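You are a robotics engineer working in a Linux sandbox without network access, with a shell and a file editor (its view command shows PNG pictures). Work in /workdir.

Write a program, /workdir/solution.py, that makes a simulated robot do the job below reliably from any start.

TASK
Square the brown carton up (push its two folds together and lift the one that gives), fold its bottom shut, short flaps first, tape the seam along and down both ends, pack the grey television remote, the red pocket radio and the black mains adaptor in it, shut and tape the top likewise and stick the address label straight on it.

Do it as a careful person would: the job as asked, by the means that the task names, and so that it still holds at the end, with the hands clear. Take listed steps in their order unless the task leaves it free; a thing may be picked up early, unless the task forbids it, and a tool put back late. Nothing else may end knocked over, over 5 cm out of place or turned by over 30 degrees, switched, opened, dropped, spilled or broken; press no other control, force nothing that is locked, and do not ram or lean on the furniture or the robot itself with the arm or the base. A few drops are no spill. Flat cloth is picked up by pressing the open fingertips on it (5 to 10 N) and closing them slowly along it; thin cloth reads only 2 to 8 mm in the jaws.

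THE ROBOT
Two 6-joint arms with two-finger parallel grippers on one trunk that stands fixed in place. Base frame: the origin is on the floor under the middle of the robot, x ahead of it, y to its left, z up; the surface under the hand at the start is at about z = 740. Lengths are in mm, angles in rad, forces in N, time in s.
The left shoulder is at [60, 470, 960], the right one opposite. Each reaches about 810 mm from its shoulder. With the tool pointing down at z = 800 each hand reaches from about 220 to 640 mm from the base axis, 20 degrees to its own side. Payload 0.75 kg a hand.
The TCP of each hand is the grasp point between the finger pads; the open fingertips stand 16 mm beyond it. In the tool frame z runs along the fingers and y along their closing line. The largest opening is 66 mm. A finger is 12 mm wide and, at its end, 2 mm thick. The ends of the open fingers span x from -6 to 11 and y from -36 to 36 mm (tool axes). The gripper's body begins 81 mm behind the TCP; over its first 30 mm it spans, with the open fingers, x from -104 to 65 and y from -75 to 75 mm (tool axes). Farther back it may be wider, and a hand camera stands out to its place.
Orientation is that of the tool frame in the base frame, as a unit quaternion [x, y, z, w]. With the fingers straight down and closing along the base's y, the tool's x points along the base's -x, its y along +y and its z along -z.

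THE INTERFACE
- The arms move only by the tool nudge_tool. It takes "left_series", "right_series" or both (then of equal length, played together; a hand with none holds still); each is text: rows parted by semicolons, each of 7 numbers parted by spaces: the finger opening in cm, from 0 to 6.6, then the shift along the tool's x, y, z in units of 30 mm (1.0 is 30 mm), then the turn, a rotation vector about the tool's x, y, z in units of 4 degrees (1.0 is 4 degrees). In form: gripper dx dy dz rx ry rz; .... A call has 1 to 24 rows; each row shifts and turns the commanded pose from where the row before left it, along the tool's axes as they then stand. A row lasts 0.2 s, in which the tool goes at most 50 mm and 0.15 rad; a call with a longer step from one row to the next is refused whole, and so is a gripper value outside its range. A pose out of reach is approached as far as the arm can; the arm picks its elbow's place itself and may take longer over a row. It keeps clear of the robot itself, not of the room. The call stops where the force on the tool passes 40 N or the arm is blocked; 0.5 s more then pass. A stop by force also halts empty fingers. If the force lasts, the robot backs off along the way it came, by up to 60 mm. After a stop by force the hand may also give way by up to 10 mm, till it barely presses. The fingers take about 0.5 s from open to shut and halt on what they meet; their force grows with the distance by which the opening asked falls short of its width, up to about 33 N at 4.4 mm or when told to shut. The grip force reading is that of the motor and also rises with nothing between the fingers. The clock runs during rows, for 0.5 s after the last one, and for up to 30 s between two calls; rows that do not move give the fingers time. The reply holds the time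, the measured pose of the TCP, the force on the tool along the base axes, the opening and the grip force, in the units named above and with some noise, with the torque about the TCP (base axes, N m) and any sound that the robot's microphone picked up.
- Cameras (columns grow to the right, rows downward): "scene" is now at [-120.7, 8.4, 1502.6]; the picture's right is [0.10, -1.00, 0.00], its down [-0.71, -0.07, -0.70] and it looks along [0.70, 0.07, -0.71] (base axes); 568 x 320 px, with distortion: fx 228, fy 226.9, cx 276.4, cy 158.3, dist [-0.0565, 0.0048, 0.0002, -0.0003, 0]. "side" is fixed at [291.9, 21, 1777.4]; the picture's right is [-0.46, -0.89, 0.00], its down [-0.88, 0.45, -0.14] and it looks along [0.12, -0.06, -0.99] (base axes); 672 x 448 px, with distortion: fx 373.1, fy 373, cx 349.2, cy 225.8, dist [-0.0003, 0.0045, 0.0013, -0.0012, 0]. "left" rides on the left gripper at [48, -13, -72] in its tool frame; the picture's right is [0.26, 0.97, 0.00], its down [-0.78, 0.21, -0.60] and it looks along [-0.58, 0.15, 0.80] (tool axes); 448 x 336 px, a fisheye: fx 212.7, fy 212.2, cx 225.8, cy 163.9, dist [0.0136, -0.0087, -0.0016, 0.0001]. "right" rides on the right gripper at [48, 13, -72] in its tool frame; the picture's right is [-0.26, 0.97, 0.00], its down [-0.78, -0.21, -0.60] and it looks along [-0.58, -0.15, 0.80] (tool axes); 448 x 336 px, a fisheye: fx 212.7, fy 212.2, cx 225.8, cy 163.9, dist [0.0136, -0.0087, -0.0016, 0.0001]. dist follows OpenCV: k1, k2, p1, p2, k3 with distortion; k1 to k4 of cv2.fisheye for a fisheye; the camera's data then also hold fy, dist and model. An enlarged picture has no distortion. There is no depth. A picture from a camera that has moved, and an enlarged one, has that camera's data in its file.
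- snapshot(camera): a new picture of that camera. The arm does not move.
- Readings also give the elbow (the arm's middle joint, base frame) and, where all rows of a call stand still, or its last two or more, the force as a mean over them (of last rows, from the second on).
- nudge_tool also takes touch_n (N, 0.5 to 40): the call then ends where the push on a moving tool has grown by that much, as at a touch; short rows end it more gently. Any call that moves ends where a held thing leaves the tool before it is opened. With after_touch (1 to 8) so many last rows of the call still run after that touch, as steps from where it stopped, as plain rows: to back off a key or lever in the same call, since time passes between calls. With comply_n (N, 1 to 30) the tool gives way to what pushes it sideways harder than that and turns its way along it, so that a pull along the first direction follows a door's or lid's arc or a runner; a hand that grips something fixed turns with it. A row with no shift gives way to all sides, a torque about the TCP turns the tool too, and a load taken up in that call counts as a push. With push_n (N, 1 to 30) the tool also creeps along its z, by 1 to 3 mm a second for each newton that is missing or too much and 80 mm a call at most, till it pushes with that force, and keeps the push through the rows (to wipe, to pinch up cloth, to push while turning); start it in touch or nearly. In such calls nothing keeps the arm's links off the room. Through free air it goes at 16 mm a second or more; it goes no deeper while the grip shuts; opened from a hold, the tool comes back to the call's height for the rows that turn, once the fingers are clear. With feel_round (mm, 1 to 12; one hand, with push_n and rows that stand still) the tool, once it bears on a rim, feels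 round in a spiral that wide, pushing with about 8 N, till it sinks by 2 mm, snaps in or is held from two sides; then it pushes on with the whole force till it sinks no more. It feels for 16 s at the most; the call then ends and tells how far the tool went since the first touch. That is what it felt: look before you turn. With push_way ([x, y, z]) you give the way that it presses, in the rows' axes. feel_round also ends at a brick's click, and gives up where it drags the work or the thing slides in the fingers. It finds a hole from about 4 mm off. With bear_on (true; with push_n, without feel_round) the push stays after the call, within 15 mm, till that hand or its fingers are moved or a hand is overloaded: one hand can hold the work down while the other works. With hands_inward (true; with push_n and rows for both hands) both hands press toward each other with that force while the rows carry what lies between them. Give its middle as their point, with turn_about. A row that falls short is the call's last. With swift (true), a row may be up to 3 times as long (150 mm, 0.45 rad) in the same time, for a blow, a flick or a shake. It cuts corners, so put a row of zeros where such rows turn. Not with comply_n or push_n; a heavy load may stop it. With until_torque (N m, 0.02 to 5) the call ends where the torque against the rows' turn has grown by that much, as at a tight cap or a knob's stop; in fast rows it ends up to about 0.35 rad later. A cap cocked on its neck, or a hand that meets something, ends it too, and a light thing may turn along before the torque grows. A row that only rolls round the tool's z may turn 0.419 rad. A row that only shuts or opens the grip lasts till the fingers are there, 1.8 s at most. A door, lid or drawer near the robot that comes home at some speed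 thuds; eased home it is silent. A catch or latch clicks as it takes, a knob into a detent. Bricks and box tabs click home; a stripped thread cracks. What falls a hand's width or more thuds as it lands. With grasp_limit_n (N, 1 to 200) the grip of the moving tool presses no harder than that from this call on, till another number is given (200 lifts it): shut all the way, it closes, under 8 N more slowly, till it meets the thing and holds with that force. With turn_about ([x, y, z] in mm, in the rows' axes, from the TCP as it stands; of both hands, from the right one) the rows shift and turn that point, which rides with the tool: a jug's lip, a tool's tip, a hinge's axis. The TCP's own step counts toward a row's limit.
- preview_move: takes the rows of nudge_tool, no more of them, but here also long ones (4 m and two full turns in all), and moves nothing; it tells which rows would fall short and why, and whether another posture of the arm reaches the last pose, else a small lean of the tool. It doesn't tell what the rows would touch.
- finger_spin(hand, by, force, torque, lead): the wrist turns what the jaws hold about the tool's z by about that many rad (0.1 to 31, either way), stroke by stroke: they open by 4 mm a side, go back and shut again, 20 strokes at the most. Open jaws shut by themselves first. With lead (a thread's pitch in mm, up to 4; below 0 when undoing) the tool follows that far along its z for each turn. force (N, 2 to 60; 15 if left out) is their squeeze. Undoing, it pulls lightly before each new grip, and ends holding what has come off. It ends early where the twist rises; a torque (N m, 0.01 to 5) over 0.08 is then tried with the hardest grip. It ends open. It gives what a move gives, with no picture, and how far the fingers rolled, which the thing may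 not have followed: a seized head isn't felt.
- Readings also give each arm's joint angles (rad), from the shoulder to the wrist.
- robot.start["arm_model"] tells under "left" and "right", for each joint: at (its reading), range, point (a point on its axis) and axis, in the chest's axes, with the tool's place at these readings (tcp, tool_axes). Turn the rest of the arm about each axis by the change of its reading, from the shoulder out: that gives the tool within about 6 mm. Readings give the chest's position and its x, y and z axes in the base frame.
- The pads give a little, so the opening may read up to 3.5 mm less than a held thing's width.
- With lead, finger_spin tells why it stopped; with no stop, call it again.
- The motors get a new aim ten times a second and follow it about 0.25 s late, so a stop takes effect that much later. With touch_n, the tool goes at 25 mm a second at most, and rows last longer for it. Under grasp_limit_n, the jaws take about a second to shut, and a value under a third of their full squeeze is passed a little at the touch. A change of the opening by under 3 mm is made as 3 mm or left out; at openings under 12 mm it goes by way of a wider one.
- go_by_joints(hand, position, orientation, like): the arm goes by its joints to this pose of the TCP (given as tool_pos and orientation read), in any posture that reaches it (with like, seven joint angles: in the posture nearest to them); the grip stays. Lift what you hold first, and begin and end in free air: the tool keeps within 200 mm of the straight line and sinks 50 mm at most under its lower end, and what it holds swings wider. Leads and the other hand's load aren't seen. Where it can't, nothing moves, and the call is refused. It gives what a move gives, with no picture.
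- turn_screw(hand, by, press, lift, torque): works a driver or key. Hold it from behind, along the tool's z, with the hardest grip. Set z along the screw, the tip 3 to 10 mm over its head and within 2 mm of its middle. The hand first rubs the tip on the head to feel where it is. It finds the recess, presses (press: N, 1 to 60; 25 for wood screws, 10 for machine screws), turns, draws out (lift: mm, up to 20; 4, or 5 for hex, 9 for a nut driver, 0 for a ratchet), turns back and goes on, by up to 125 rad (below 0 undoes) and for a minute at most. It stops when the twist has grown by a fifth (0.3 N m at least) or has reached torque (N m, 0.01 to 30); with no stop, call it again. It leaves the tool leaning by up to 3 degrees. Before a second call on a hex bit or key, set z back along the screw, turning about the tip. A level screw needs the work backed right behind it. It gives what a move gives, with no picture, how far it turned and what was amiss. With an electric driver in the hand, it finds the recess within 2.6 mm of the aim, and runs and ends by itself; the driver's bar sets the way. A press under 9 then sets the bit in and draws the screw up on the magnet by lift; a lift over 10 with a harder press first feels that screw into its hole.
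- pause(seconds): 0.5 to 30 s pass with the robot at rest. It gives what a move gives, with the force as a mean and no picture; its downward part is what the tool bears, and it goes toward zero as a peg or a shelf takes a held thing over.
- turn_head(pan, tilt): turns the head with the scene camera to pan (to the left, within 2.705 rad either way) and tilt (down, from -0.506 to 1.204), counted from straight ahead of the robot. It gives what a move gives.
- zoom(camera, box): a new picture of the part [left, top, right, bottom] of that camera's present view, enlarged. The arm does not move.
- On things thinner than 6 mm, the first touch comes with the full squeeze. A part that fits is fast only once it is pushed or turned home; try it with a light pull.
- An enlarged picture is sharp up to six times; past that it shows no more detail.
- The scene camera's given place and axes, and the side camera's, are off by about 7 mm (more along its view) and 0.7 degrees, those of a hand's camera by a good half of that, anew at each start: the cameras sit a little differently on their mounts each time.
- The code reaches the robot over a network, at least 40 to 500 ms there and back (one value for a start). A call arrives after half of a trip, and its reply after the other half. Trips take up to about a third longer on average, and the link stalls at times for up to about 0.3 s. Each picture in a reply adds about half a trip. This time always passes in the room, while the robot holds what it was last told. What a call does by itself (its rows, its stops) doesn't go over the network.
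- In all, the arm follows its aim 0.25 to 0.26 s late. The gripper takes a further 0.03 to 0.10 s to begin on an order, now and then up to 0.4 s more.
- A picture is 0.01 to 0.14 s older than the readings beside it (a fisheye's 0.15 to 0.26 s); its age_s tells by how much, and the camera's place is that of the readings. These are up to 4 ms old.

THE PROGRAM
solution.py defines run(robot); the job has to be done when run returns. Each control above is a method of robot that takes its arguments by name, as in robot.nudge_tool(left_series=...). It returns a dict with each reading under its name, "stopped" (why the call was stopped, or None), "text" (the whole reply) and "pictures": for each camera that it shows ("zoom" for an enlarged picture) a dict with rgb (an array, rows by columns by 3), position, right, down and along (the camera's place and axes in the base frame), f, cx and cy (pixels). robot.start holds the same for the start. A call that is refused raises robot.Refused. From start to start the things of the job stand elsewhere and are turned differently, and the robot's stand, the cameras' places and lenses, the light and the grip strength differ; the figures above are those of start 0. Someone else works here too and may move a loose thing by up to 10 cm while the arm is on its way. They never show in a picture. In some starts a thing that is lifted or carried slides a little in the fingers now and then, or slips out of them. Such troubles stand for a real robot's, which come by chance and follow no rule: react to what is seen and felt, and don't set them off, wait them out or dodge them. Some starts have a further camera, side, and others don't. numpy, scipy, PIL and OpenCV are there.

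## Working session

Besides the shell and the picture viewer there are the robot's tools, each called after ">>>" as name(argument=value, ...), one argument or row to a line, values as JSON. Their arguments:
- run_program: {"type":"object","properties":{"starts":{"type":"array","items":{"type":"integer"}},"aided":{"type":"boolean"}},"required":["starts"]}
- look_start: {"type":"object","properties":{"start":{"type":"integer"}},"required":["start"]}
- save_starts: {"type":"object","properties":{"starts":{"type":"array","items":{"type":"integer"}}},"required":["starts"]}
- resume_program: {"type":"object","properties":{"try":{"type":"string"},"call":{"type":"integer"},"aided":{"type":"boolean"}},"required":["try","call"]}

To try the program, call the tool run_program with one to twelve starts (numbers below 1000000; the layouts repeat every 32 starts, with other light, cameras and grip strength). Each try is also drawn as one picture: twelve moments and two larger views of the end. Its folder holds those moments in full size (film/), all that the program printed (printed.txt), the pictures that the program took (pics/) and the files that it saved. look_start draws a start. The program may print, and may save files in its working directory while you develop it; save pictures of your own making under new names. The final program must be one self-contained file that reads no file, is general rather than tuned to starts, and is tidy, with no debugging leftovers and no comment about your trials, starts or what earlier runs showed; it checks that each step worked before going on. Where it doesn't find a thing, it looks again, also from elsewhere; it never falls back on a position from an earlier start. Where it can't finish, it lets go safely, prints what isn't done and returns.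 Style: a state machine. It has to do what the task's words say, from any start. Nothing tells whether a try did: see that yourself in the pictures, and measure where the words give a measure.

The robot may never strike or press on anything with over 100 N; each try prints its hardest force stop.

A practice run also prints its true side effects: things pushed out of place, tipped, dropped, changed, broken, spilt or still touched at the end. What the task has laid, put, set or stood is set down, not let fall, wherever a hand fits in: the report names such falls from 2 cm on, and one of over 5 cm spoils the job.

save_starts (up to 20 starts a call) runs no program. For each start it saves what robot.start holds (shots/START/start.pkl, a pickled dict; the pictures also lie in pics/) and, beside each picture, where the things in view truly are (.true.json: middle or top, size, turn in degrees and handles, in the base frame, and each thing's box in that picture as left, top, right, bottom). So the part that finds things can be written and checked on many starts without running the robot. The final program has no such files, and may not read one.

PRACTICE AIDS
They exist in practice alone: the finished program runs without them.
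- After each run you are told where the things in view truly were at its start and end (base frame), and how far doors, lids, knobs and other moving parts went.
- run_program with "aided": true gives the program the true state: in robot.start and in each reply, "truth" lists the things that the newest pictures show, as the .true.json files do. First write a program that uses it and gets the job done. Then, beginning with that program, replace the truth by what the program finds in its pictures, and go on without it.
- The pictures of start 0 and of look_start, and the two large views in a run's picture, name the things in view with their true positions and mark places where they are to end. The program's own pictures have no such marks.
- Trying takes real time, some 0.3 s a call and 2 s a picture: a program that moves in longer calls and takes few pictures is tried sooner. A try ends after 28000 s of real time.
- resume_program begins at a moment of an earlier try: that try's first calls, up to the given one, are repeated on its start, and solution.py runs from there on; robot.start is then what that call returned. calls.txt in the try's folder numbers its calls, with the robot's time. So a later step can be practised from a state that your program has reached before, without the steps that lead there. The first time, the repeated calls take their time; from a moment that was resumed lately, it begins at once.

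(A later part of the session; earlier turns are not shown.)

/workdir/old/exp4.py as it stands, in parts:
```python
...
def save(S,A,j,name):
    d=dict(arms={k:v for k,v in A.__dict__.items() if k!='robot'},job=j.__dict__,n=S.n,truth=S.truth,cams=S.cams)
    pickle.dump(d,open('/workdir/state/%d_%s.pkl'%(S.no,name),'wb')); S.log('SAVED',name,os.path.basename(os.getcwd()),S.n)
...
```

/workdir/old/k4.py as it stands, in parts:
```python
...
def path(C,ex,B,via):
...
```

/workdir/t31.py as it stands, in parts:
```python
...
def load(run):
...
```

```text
truly, at the start (base frame, mm): grey television remote middle [390.0, 125.0, 750.0], turned -90.0 degrees; brown carton inside top [385.0, -130.0, 818.0], turned -90.0 degrees; red pocket radio middle [370.0, 42.0, 754.0], turned -90.0 degrees; black mains adaptor middle [545.0, 80.0, 755.0], turned -90.0 degrees; address label middle [629.0, -100.0, 815.0], turned -90.0 degrees; brown carton back bottom flap middle [341.0, -280.0, 751.0], turned to 0.0 degrees (shut 90.0, open 0.0); brown carton front bottom flap middle [341.0, -130.0, 742.0], turned to 0.0 degrees (shut 90.0, open 0.0); brown carton back wall middle [425.0, -280.0, 751.0], turned to 178.0 degrees (shut 90.0, open 0.0); brown carton left bottom flap middle [345.0, -95.0, 748.0], turned to 0.0 degrees (shut 90.0, open 0.0); brown carton left wall middle [425.0, -95.0, 748.0], turned to 2.0 degrees (shut 90.0, open 0.0); brown carton back top flap middle [509.0, -280.0, 751.0], turned to 0.0 degrees (shut 90.0, open 0.0); brown carton front top flap middle [509.0, -130.0, 742.0], turned to 0.0 degrees (shut 90.0, open 0.0); brown carton left top flap middle [505.0, -95.0, 748.0], turned to 0.0 degrees (shut 90.0, open 0.0); label feeder middle [655.0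, -100.0, 777.0], turned -90.0 degrees; red tape gun middle [455.0, -510.0, 769.0], turned 10.0 degrees; carton leaflet middle [738.0, -380.0, 873.0], turned -90.0 degrees
truly, at the end (base frame, mm): brown carton middle [396.0, -114.0, 787.0], turned -11.0 degrees; grey television remote middle [393.0, -150.0, 757.0], turned -100.0 degrees; red pocket radio middle [389.0, -198.0, 789.0], turned 168.0 degrees; black mains adaptor middle [378.0, -212.0, 760.0], turned -100.0 degrees; address label middle [388.0, -161.0, 835.0], turned -101.0 degrees; red tape gun middle [456.0, -504.0, 769.0], turned 10.0 degrees; brown carton back top flap middle [377.0, -228.0, 833.0], turned to 90.0 degrees (shut 90.0, open 0.0); brown carton back wall middle [370.0, -265.0, 787.0], turned to 91.6 degrees (shut 90.0, open 0.0); brown carton right top flap middle [455.0, -205.0, 829.0], turned to 90.0 degrees (shut 90.0, open 0.0); brown carton left top flap middle [311.0, -174.0, 829.0], turned to 90.0 degrees (shut 90.0, open 0.0)
truly, parts that move: brown carton back bottom flap turns from 90 (shut) to 0 (open) degrees: 0 at the start, -7.8 to 90.4 on the way, 90 at the end; brown carton front bottom flap turns from 90 (shut) to 0 (open) degrees: 0 at the start, 0 to 90.4 on the way, 90 at the end; brown carton back wall turns from 90 (shut) to 0 (open) degrees: 178 at the start, 45 to 178 on the way, 91.6 at the end; brown carton left bottom flap turns from 90 (shut) to 0 (open) degrees: 0 at the start, -0.4 to 152.4 on the way, 89.7 at the end; brown carton left wall turns from 90 (shut) to 0 (open) degrees: 2 at the start, 2 to 135 on the way, 88.4 at the end; brown carton back top flap turns from 90 (shut) to 0 (open) degrees: 0 at the start, -54.5 to 90.3 on the way,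 90 at the end; brown carton front top flap turns from 90 (shut) to 0 (open) degrees: 0 at the start, -33.4 to 90.3 on the way, 90.3 at the end; brown carton left top flap turns from 90 (shut) to 0 (open) degrees: 0 at the start, 0 to 143.6 on the way, 90 at the end

start 319: the program ran to its end; ended at 537 s after 264 calls; force stops 1, the hardest at 40 N; side effects: none; picture: runs/098_start319/film.png
truly, at the start (base frame, mm): brown carton middle [425.0, -130.0, 742.0], turned -90.0 degrees; grey television remote middle [390.0, 125.0, 750.0], turned -90.0 degrees; brown carton inside top [385.0, -130.0, 818.0], turned -90.0 degrees; red pocket radio middle [370.0, 42.0, 754.0], turned -90.0 degrees; black mains adaptor middle [545.0, 80.0, 755.0], turned -90.0 degrees; address label middle [629.0, -100.0, 815.0], turned -90.0 degrees; brown carton front bottom flap middle [341.0, -130.0, 742.0], turned to 0.0 degrees (shut 90.0, open 0.0); brown carton left bottom flap middle [345.0, -95.0, 748.0], turned to 0.0 degrees (shut 90.0, open 0.0); brown carton left wall middle [425.0, -95.0, 748.0], turned to 2.0 degrees (shut 90.0, open 0.0); brown carton back wall middle [425.0, -280.0, 751.0], turned to 178.0 degrees (shut 90.0, open 0.0); brown carton back bottom flap middle [341.0, -280.0, 751.0], turned to 0.0 degrees (shut 90.0, open 0.0); brown carton front top flap middle [509.0, -130.0, 742.0], turned to 0.0 degrees (shut 90.0, open 0.0); brown carton left top flap middle [505.0, -95.0, 748.0], turned to 0.0 degrees (shut 90.0, open 0.0); brown carton back top flap middle [509.0, -280.0, 751.0], turned to 0.0 degrees (shut 90.0, open 0.0); label feeder middle [655.0, -100.0, 777.0], turned -90.0 degrees; red tape gun middle [455.0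, -510.0, 769.0], turned 10.0 degrees
truly, at the end (base frame, mm): brown carton middle [354.0, -193.0, 861.0], turned 150.0 degrees; grey television remote middle [390.0, 124.0, 750.0], turned -89.0 degrees; brown carton inside top [316.0, -259.0, 901.0], turned 150.0 degrees; red pocket radio middle [446.0, 19.0, 754.0], turned -89.0 degrees; black mains adaptor middle [545.0, 80.0, 755.0], turned -90.0 degrees; address label middle [629.0, -100.0, 815.0], turned -90.0 degrees; brown carton back bottom flap middle [281.0, -328.0, 945.0], turned to 0.2 degrees (shut 90.0, open 0.0); brown carton left bottom flap middle [398.0, -306.0, 936.0], turned to 29.9 degrees (shut 90.0, open 0.0); brown carton back wall middle [281.0, -328.0, 861.0], turned to 88.9 degrees (shut 90.0, open 0.0); brown carton left wall middle [415.0, -315.0, 861.0], turned to 91.1 degrees (shut 90.0, open 0.0); red tape gun middle [455.0, -510.0, 769.0], turned 10.0 degrees; brown carton back top flap middle [282.0, -327.0, 778.0], turned to 1.3 degrees (shut 90.0, open 0.0); brown carton right bottom flap middle [254.0, -223.0, 902.0], turned to 92.3 degrees (shut 90.0, open 0.0); brown carton front bottom flap middle [354.0, -193.0, 945.0], turned to 1.4 degrees (shut 90.0, open 0.0); brown carton left top flap middle [415.0, -315.0, 782.0], turned to 0.0 degrees (shut 90.0, open 0.0); brown carton right wall middle [220.0, -205.0, 861.0], turned to 91.1 degrees (shut 90.0, open 0.0)
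truly, parts that move: brown carton front bottom flap turns from 90 (shut) to 0 (open) degrees: 0 at the start, 0 to 4.1 on the way, 1.4 at the end; brown carton left bottom flap turns from 90 (shut) to 0 (open) degrees: 0 at the start, 0 to 61.3 on the way, 29.9 at the end; brown carton left wall turns from 90 (shut) to 0 (open) degrees: 2 at the start, 2 to 135 on the way, 91.1 at the end; brown carton back wall turns from 90 (shut) to 0 (open) degrees: 178 at the start, 45 to 178 on the way, 88.9 at the end; brown carton back bottom flap turns from 90 (shut) to 0 (open) degrees: 0 at the start, -7.2 to 0.3 on the way, 0.2 at the end; brown carton front top flap turns from 90 (shut) to 0 (open) degrees: 0 at the start, -0.6 to 3.1 on the way, -0.1 at the end; brown carton left top flap turns from 90 (shut) to 0 (open) degrees: 0 at the start, 0 to 0 on the way, 0 at the end; brown carton back top flap turns from 90 (shut) to 0 (open) degrees: 0 at the start, -2.9 to 4.3 on the way, 1.3 at the end
stand: the opened carton is not to be seen
fold_long: the left hand does not reach [ 461. -181. 1023.]
fold_long: the left hand does not reach [ 569. -234. 1023.]
fold_long: the left hand does not reach [ 569. -234. 1023.]
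fold_long: the left hand does not reach [ 569. -234. 1023.]
fold_long: the left hand does not reach [ 569. -234. 1023.]
Not done: bottom shut and taped, things packed, top shut and taped, label stuck on

start 322: the program ran to its end; ended at 1137 s after 573 calls; force stops 0; side effects: none; picture: runs/098_start322/film.png
truly, at the start (base frame, mm): grey television remote middle [343.0, 180.0, 750.0], turned -81.0 degrees; brown carton inside top [383.0, -135.0, 818.0], turned -103.0 degrees; red pocket radio middle [372.0, 88.0, 754.0], turned 79.0 degrees; black mains adaptor middle [520.0, 129.0, 755.0], turned -57.0 degrees; address label middle [604.0, -33.0, 815.0], turned -86.0 degrees; brown carton back wall middle [389.0, -290.0, 751.0], turned to 178.0 degrees (shut 90.0, open 0.0); brown carton back top flap middle [471.0, -308.0, 751.0], turned to 0.0 degrees (shut 90.0, open 0.0); brown carton back bottom flap middle [307.0, -272.0, 751.0], turned to 0.0 degrees (shut 90.0, open 0.0); brown carton front top flap middle [504.0, -162.0, 742.0], turned to 0.0 degrees (shut 90.0, open 0.0); brown carton left wall middle [430.0, -110.0, 748.0], turned to 2.0 degrees (shut 90.0, open 0.0); brown carton left top flap middle [508.0, -127.0, 748.0], turned to 0.0 degrees (shut 90.0, open 0.0); brown carton front bottom flap middle [340.0, -126.0, 742.0], turned to 0.0 degrees (shut 90.0, open 0.0); carton leaflet middle [685.0, -328.0, 873.0], turned -91.0 degrees; brown carton left bottom flap middle [352.0, -92.0, 748.0], turned to 0.0 degrees (shut 90.0, open 0.0); red tape gun middle [405.0, -501.0, 769.0], turned 11.0 degrees; label feeder middle [630.0, -31.0, 777.0], turned -86.0 degrees
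truly, at the end (base frame, mm): brown carton middle [355.0, -101.0, 787.0], turned -9.0 degrees; grey television remote middle [356.0, -142.0, 757.0], turned -97.0 degrees; brown carton inside top [343.0, -177.0, 748.0], turned -9.0 degrees; red pocket radio middle [331.0, -184.0, 789.0], turned -7.0 degrees; black mains adaptor middle [342.0, -204.0, 760.0], turned -98.0 degrees; address label middle [352.0, -156.0, 835.0], turned -100.0 degrees; red tape gun middle [403.0, -498.0, 769.0], turned 12.0 degrees; brown carton back top flap middle [338.0, -216.0, 833.0], turned to 90.1 degrees (shut 90.0, open 0.0); brown carton back wall middle [332.0, -253.0, 787.0], turned to 90.6 degrees (shut 90.0, open 0.0); mug middle [70.0, -810.0, 847.0], turned 110.0 degrees; brown carton right top flap middle [416.0, -189.0, 829.0], turned to 90.0 degrees (shut 90.0, open 0.0)
truly, parts that move: brown carton back wall turns from 90 (shut) to 0 (open) degrees: 178 at the start, 45 to 178 on the way, 90.6 at the end; brown carton back top flap turns from 90 (shut) to 0 (open) degrees: 0 at the start, -54.7 to 90.3 on the way, 90.1 at the end; brown carton back bottom flap turns from 90 (shut) to 0 (open) degrees: 0 at the start, -7.5 to 90.4 on the way, 90 at the end; brown carton front top flap turns from 90 (shut) to 0 (open) degrees: 0 at the start, -27.3 to 90.3 on the way, 90.3 at the end; brown carton left wall turns from 90 (shut) to 0 (open) degrees: 2 at the start, 2 to 135 on the way, 89.4 at the end; brown carton left top flap turns from 90 (shut) to 0 (open) degrees: 0 at the start, -1.8 to 143.4 on the way, 90 at the end; brown carton front bottom flap turns from 90 (shut) to 0 (open) degrees: 0 at the start, 0 to 90.3 on the way, 90 at the end; brown carton left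 bottom flap turns from 90 (shut) to 0 (open) degrees: 0 at the start, 0 to 148.3 on the way, 89.7 at the end
```

```bash
cd /workdir && cp solution.py final_098.py && ls runs/098_start289 runs/098_start289/film && python3 - <<'E'
from PIL import Image
import glob
im=Image.open('runs/098_start289/film.png'); print(im.size)
for f in sorted(glob.glob('runs/098_start289/film/*'))[-4:]: print(f, Image.open(f).size)
E
for s in 289 292 295 298 301 304 307 310 313 316 319 322; do echo "$s: $(cat runs/098_start$s/printed.txt | wc -l)"; done
```

```text
runs/098_start289:
calls.txt
film
film.png
pics
printed.txt
solution.py

runs/098_start289/film:
00_0s.png
01_40s.png
02_75s.png
03_117s.png
04_195s.png
05_295s.png
06_411s.png
07_567s.png
08_777s.png
09_909s.png
10_1067s.png
11_1207s.png
(1280, 1000)
runs/098_start289/film/08_777s.png (640, 400)
runs/098_start289/film/09_909s.png (640, 400)
runs/098_start289/film/10_1067s.png (640, 400)
runs/098_start289/film/11_1207s.png (640, 400)
289: 0
292: 0
295: 2
298: 0
301: 2
304: 0
307: 0
310: 0
313: 0
316: 0
319: 7
322: 0
```

View /workdir/runs/098_start319/film.png

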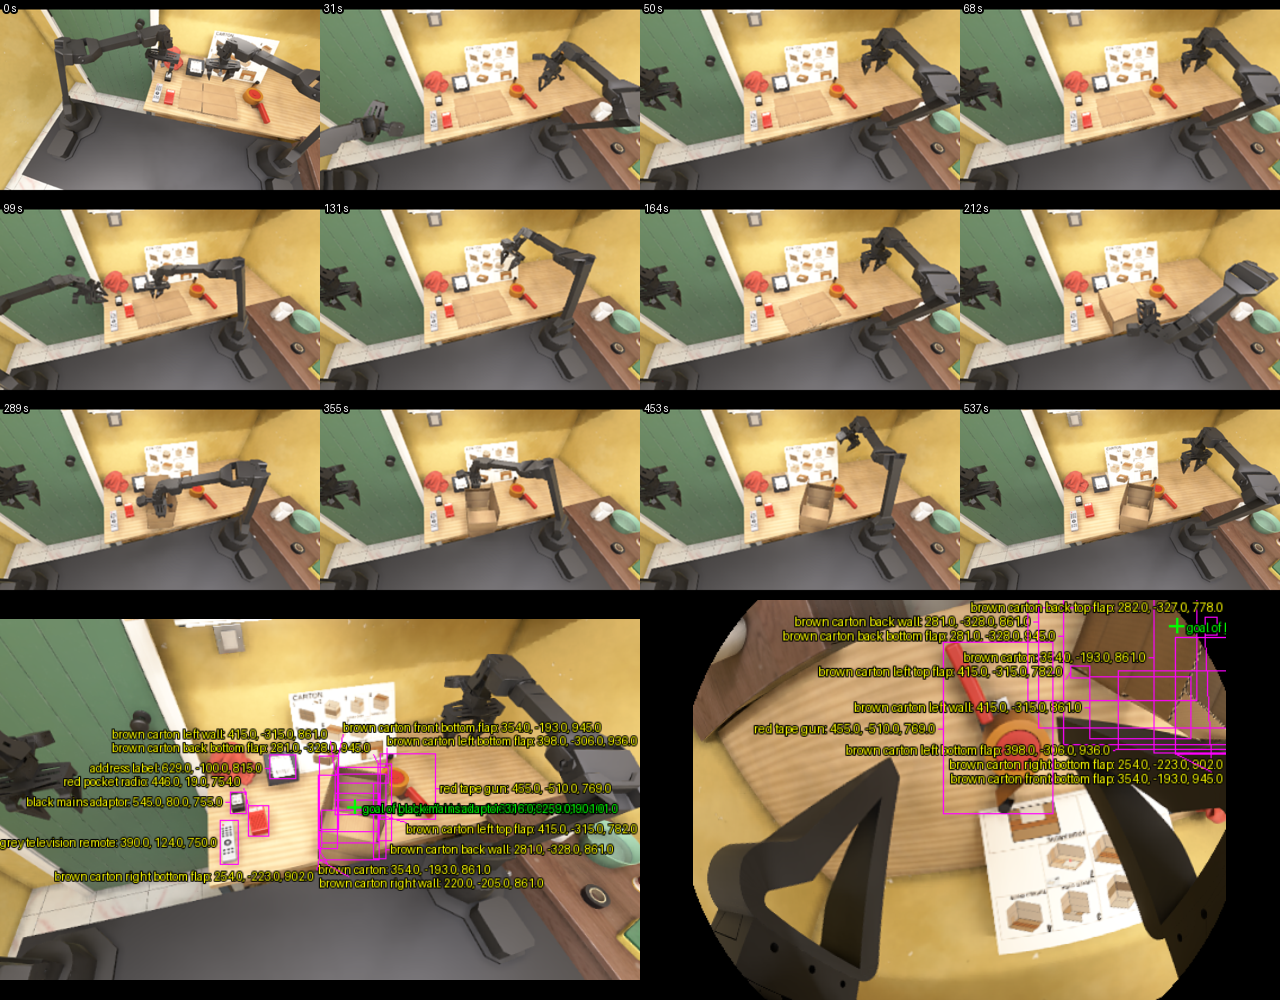

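```bash
cd /workdir && ls runs/098_start289/pics | tail -12 && python3 - <<'E'
from PIL import Image, ImageDraw
import glob
S=[289,292,295,298,301,304,307,310,313,316,322]
M=Image.new('RGB',(4*440,3*340))
for i,s in enumerate(S):
    fs=sorted(glob.glob('runs/098_start%d/pics/*zoom*.png'%s))
    im=Image.open(fs[-1]).convert('RGB'); im.thumbnail((440,340))
    ImageDraw.Draw(im).text((4,4),'%d %s'%(s,fs[-1].split('/')[-1]),fill='blue')
    M.paste(im,(i%4*440,i//4*340))
M.save('end098.png')
E
grep -n -i "stop\|force" runs/098_start319/calls.txt | head; grep -n -i "stopped" runs/098_start292/calls.txt | head -3; tail -3 runs/098_start289/calls.txt | cut -c1-200
```

```text
691_zoom.json
691_zoom.png
696_right.json
696_right.png
699_zoom.json
699_zoom.png
740_zoom.json
740_zoom.png
743_right.json
743_right.png
745_zoom.json
745_zoom.png
688 1201.1 s snapshot
689 1206.2 s nudge_tool
690 1206.6 s zoom
```

View /workdir/end098.png

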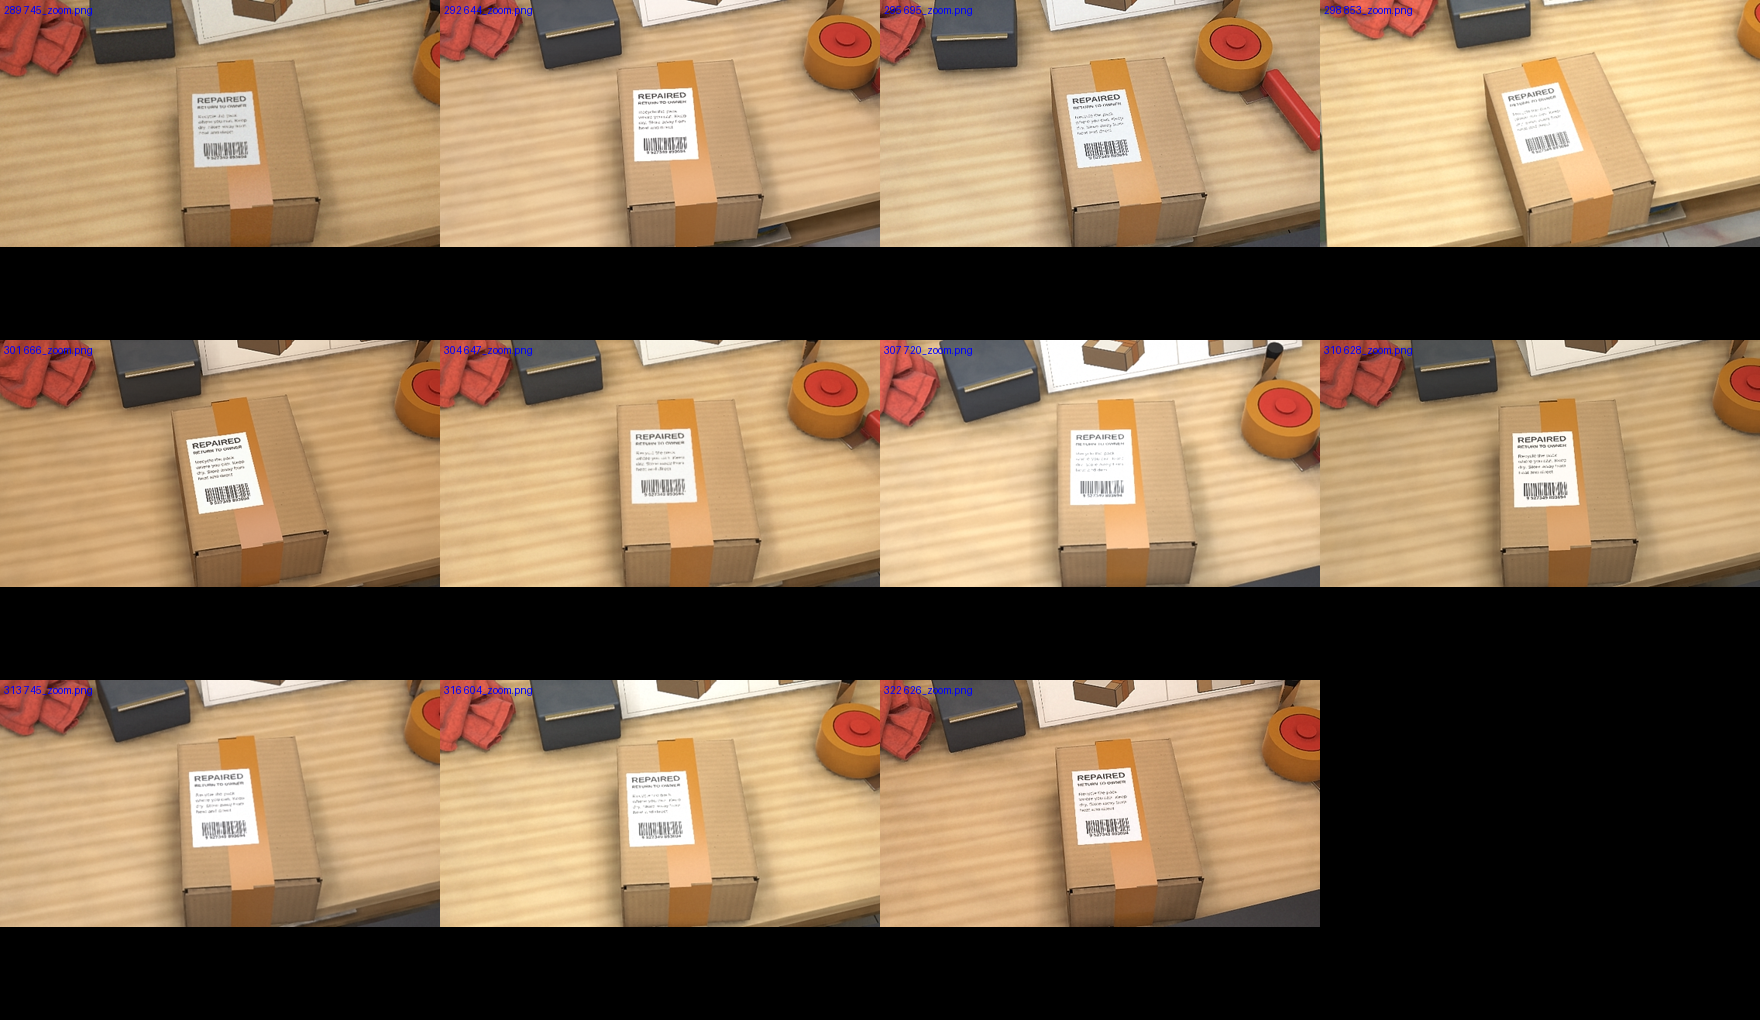

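```bash
cd /workdir && python3 - <<'E'
from PIL import Image, ImageDraw
import glob, json, os, numpy as np
S=[289,292,295,298,301,304,307,310,313,316,322]
rows=[]
for s in S:
    picks=[]
    for f in sorted(glob.glob('runs/098_start%d/pics/*_right.json'%s)):
        j=json.load(open(f)); p=np.array(j['position']); a=np.array(j['along'])
        if p[0]>520 and a[0]<-0.25 and p[2]>1020: picks.append(f[:-5]+'.png')
    print(s,[os.path.basename(p)[:3] for p in picks]); rows.append(picks)
tiles=[(s,f) for s,r in zip(S,rows) for f in r]
n=7; W,H=270,230
M=Image.new('RGB',(n*W,((len(tiles)+n-1)//n)*H))
for i,(s,f) in enumerate(tiles):
    im=Image.open(f).convert('RGB').crop((89,30,89+W,30+H))
    ImageDraw.Draw(im).text((4,4),'%d %s'%(s,os.path.basename(f)[:3]),fill='blue')
    M.paste(im,(i%n*W,i//n*H))
M.save('far098.png'); print(M.size)
E
```

```text
289 []
292 []
295 []
298 ['595', '701', '804']
301 []
304 ['598']
307 ['265', '369', '670']
310 []
313 ['591', '696']
316 ['554']
322 ['265', '577']
(1890, 460)
```

View /workdir/far098.png

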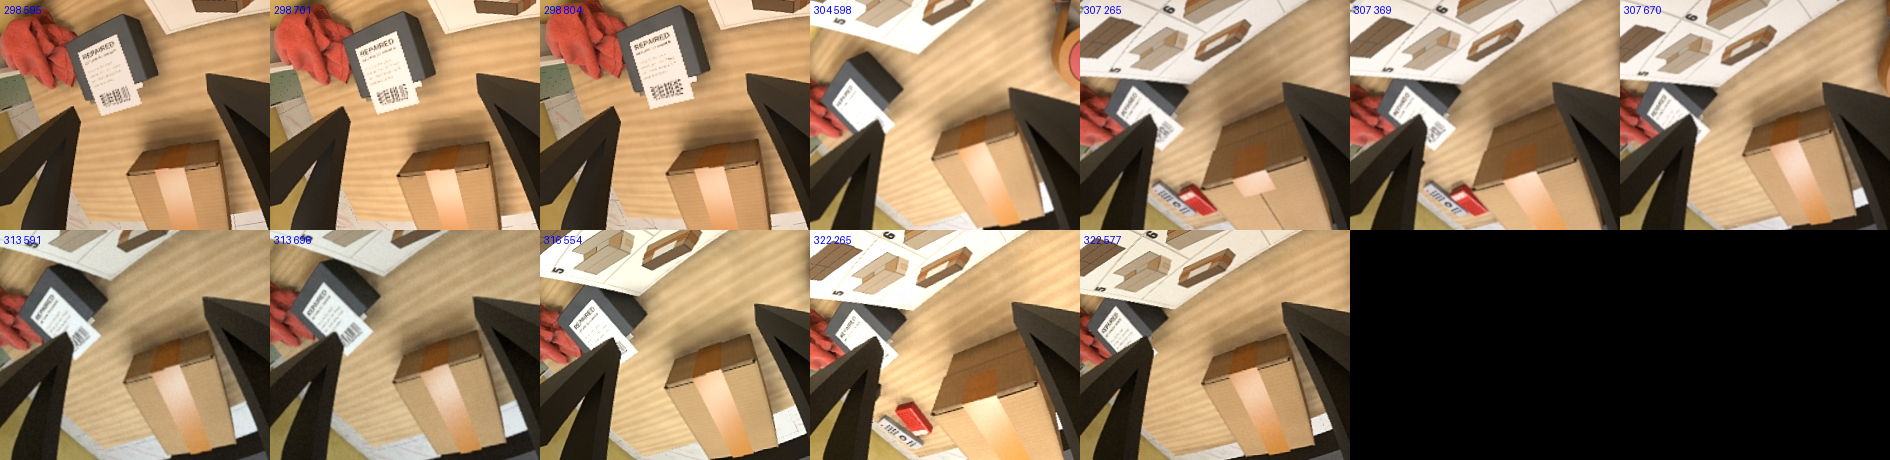

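```bash
cd /workdir && python3 - <<'E'
from PIL import Image, ImageDraw
import glob, json, os, numpy as np
S=[289,292,295,298,301,304,307,310,313,316,322]
rows=[]
for s in S:
    picks=[]
    for f in sorted(glob.glob('runs/098_start%d/pics/*_right.json'%s)):
        j=json.load(open(f)); p=np.array(j['position']); a=np.array(j['along'])
        n=int(os.path.basename(f)[:3])
        if p[0]>520 and p[2]>1020 and n>150 and -330<p[1]<-100: picks.append(f[:-5]+'.png')
    print(s,[os.path.basename(p)[:3] for p in picks]); rows.append(picks)
tiles=[(s,f) for s,r in zip(S,rows) for f in r]
n=8; W,H=240,220
M=Image.new('RGB',(n*W,((len(tiles)+n-1)//n)*H))
for i,(s,f) in enumerate(tiles):
    im=Image.open(f).convert('RGB').crop((140,110,140+W,110+H))
    ImageDraw.Draw(im).text((4,4),'%d %s'%(s,os.path.basename(f)[:3]),fill='blue')
    M.paste(im,(i%n*W,i//n*H))
M.save('far098b.png'); print(M.size)
E
```

```text
289 ['266', '371', '696']
292 ['260', '592']
295 ['314', '647']
298 ['279', '595', '701', '804']
301 ['259', '616']
304 ['261']
307 ['265', '369', '670']
310 ['249', '577']
313 ['261', '591', '696']
316 ['261']
322 ['265', '577']
(1920, 880)
```

View /workdir/far098b.png

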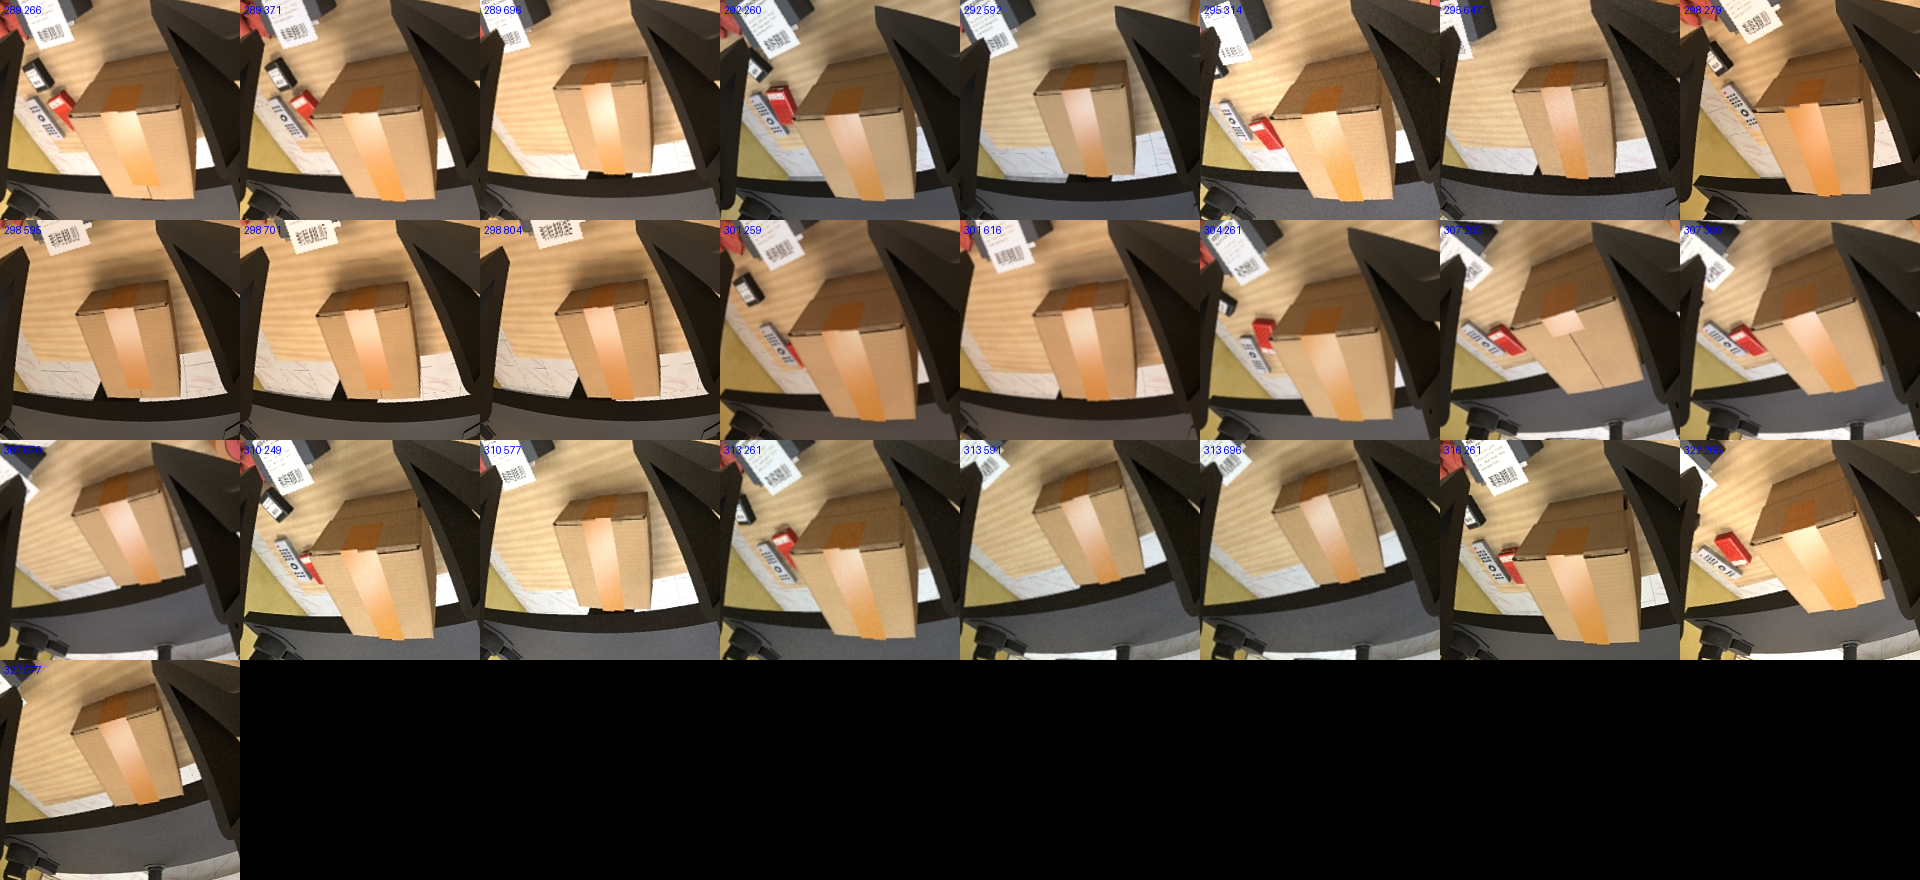

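```bash
cd /workdir && python3 - <<'E'
from PIL import Image, ImageDraw
import glob, os
B={289:371,292:260,295:314,298:279,301:259,304:261,307:369,310:249,313:261,316:261,322:265}
M=Image.new('RGB',(4*440,3*250))
for i,(s,n) in enumerate(B.items()):
    f=[f for f in sorted(glob.glob('runs/098_start%d/pics/*zoom.png'%s)) if int(os.path.basename(f)[:3])<n][-1]
    im=Image.open(f).convert('RGB'); im.thumbnail((440,250))
    ImageDraw.Draw(im).text((4,4),'%d %s'%(s,os.path.basename(f)),fill='blue')
    M.paste(im,(i%4*440,i//4*250))
M.save('near098.png')
E
cmp solution.py runs/098_start322/solution.py && echo same; grep -n -i -E "open\(|pickle|truth|\btrial|earlier run|debug|TODO|imwrite|\.save\(" solution.py; grep -n "^import\|^from" solution.py; grep -n "#" solution.py | grep -v -- "----" | head -40
```

```text
same
857:            trials = values + shear[..., None] * np.eye(8)[3] + turn[..., None] * (np.arange(8) > 3)
858:            unlikely = 0.03 * (abs(trials[..., 4:] - flaps) > 25) + (abs(trials[..., 4:] - 35) > 75)
859:            scores = match(trials.reshape(-1, 8), blur).reshape(*shear.shape, 5)[..., 1:] - unlikely
861:            values[3:] = trials[row, 0, 3], *trials[row, scores[row].argmax(0), np.arange(4, 8)]
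862:            trials = np.tile(values, (125, 1))
863:            trials[:, :3] = nearby(np.insert(values[:3], 2, 0), 1.1 * step, step / 2, 1.1 * step, step / 2)[:, [0, 1, 3]]
864:            scores = match(trials, blur).sum(1)
865:            values = trials[scores.argmax()]
2:import collections
3:import functools
4:import itertools
6:import cv2
7:import numpy as np
8:from scipy.spatial.transform import Rotation
377:# In the carton: across, turn, height over the floor, the hand's lean. Only the flat remote lies under the short flaps.
384:# How the gun can rest: how far it is rolled off its side plate, how far its nose points up, and its roll's height.
873:# Postures in which the hand cameras see the bench from many sides, with the wrists turned in many ways.
882:# The height at which each thing is looked for, how far it may be turned and how wide a close picture of it is.
1001:# The state to go on from after a trouble, where it is not the same one.
```

View /workdir/near098.png

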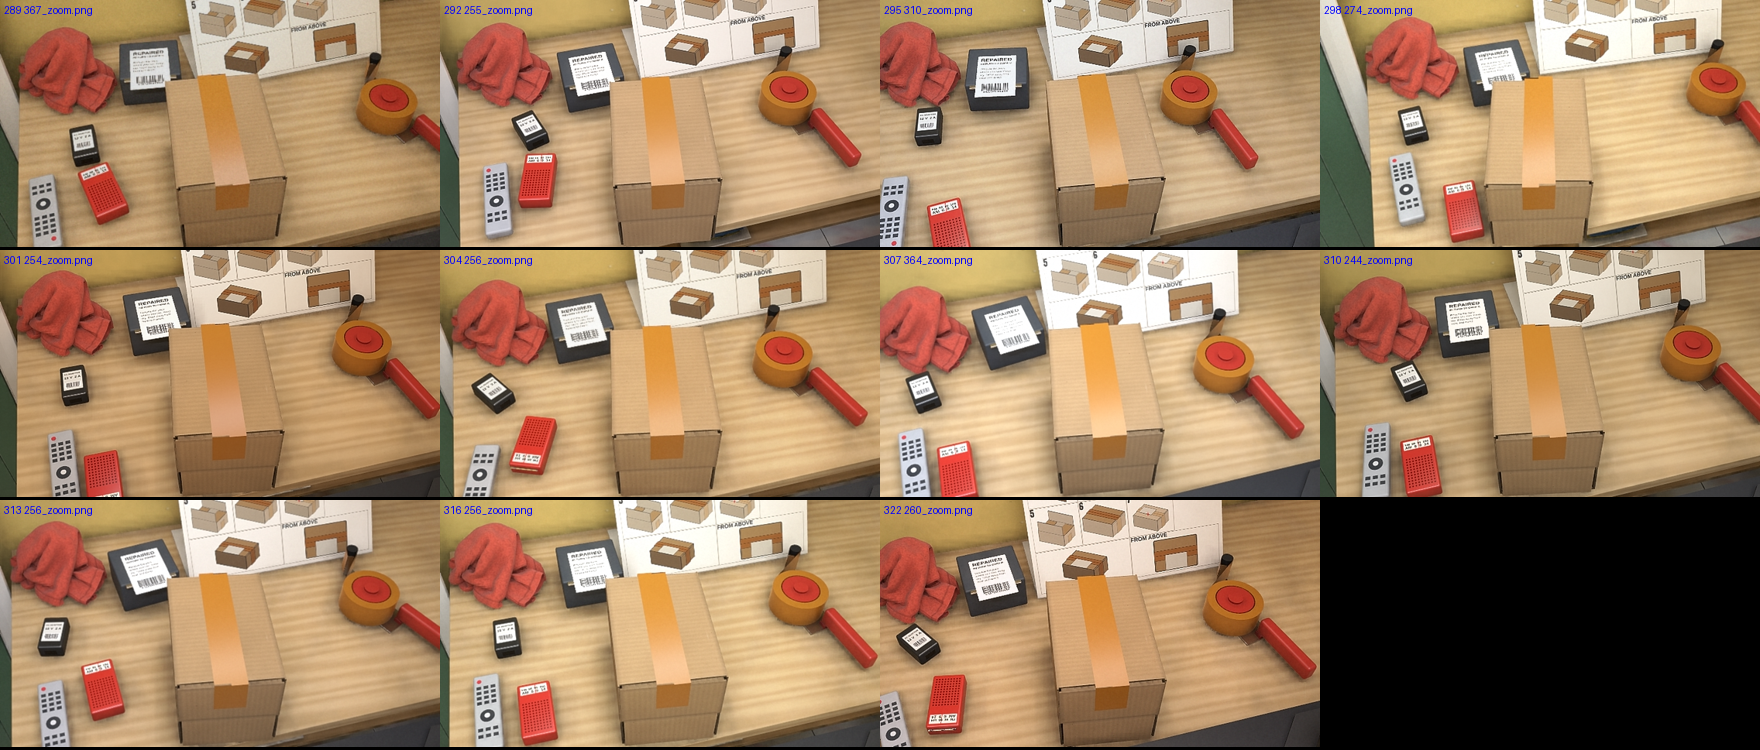

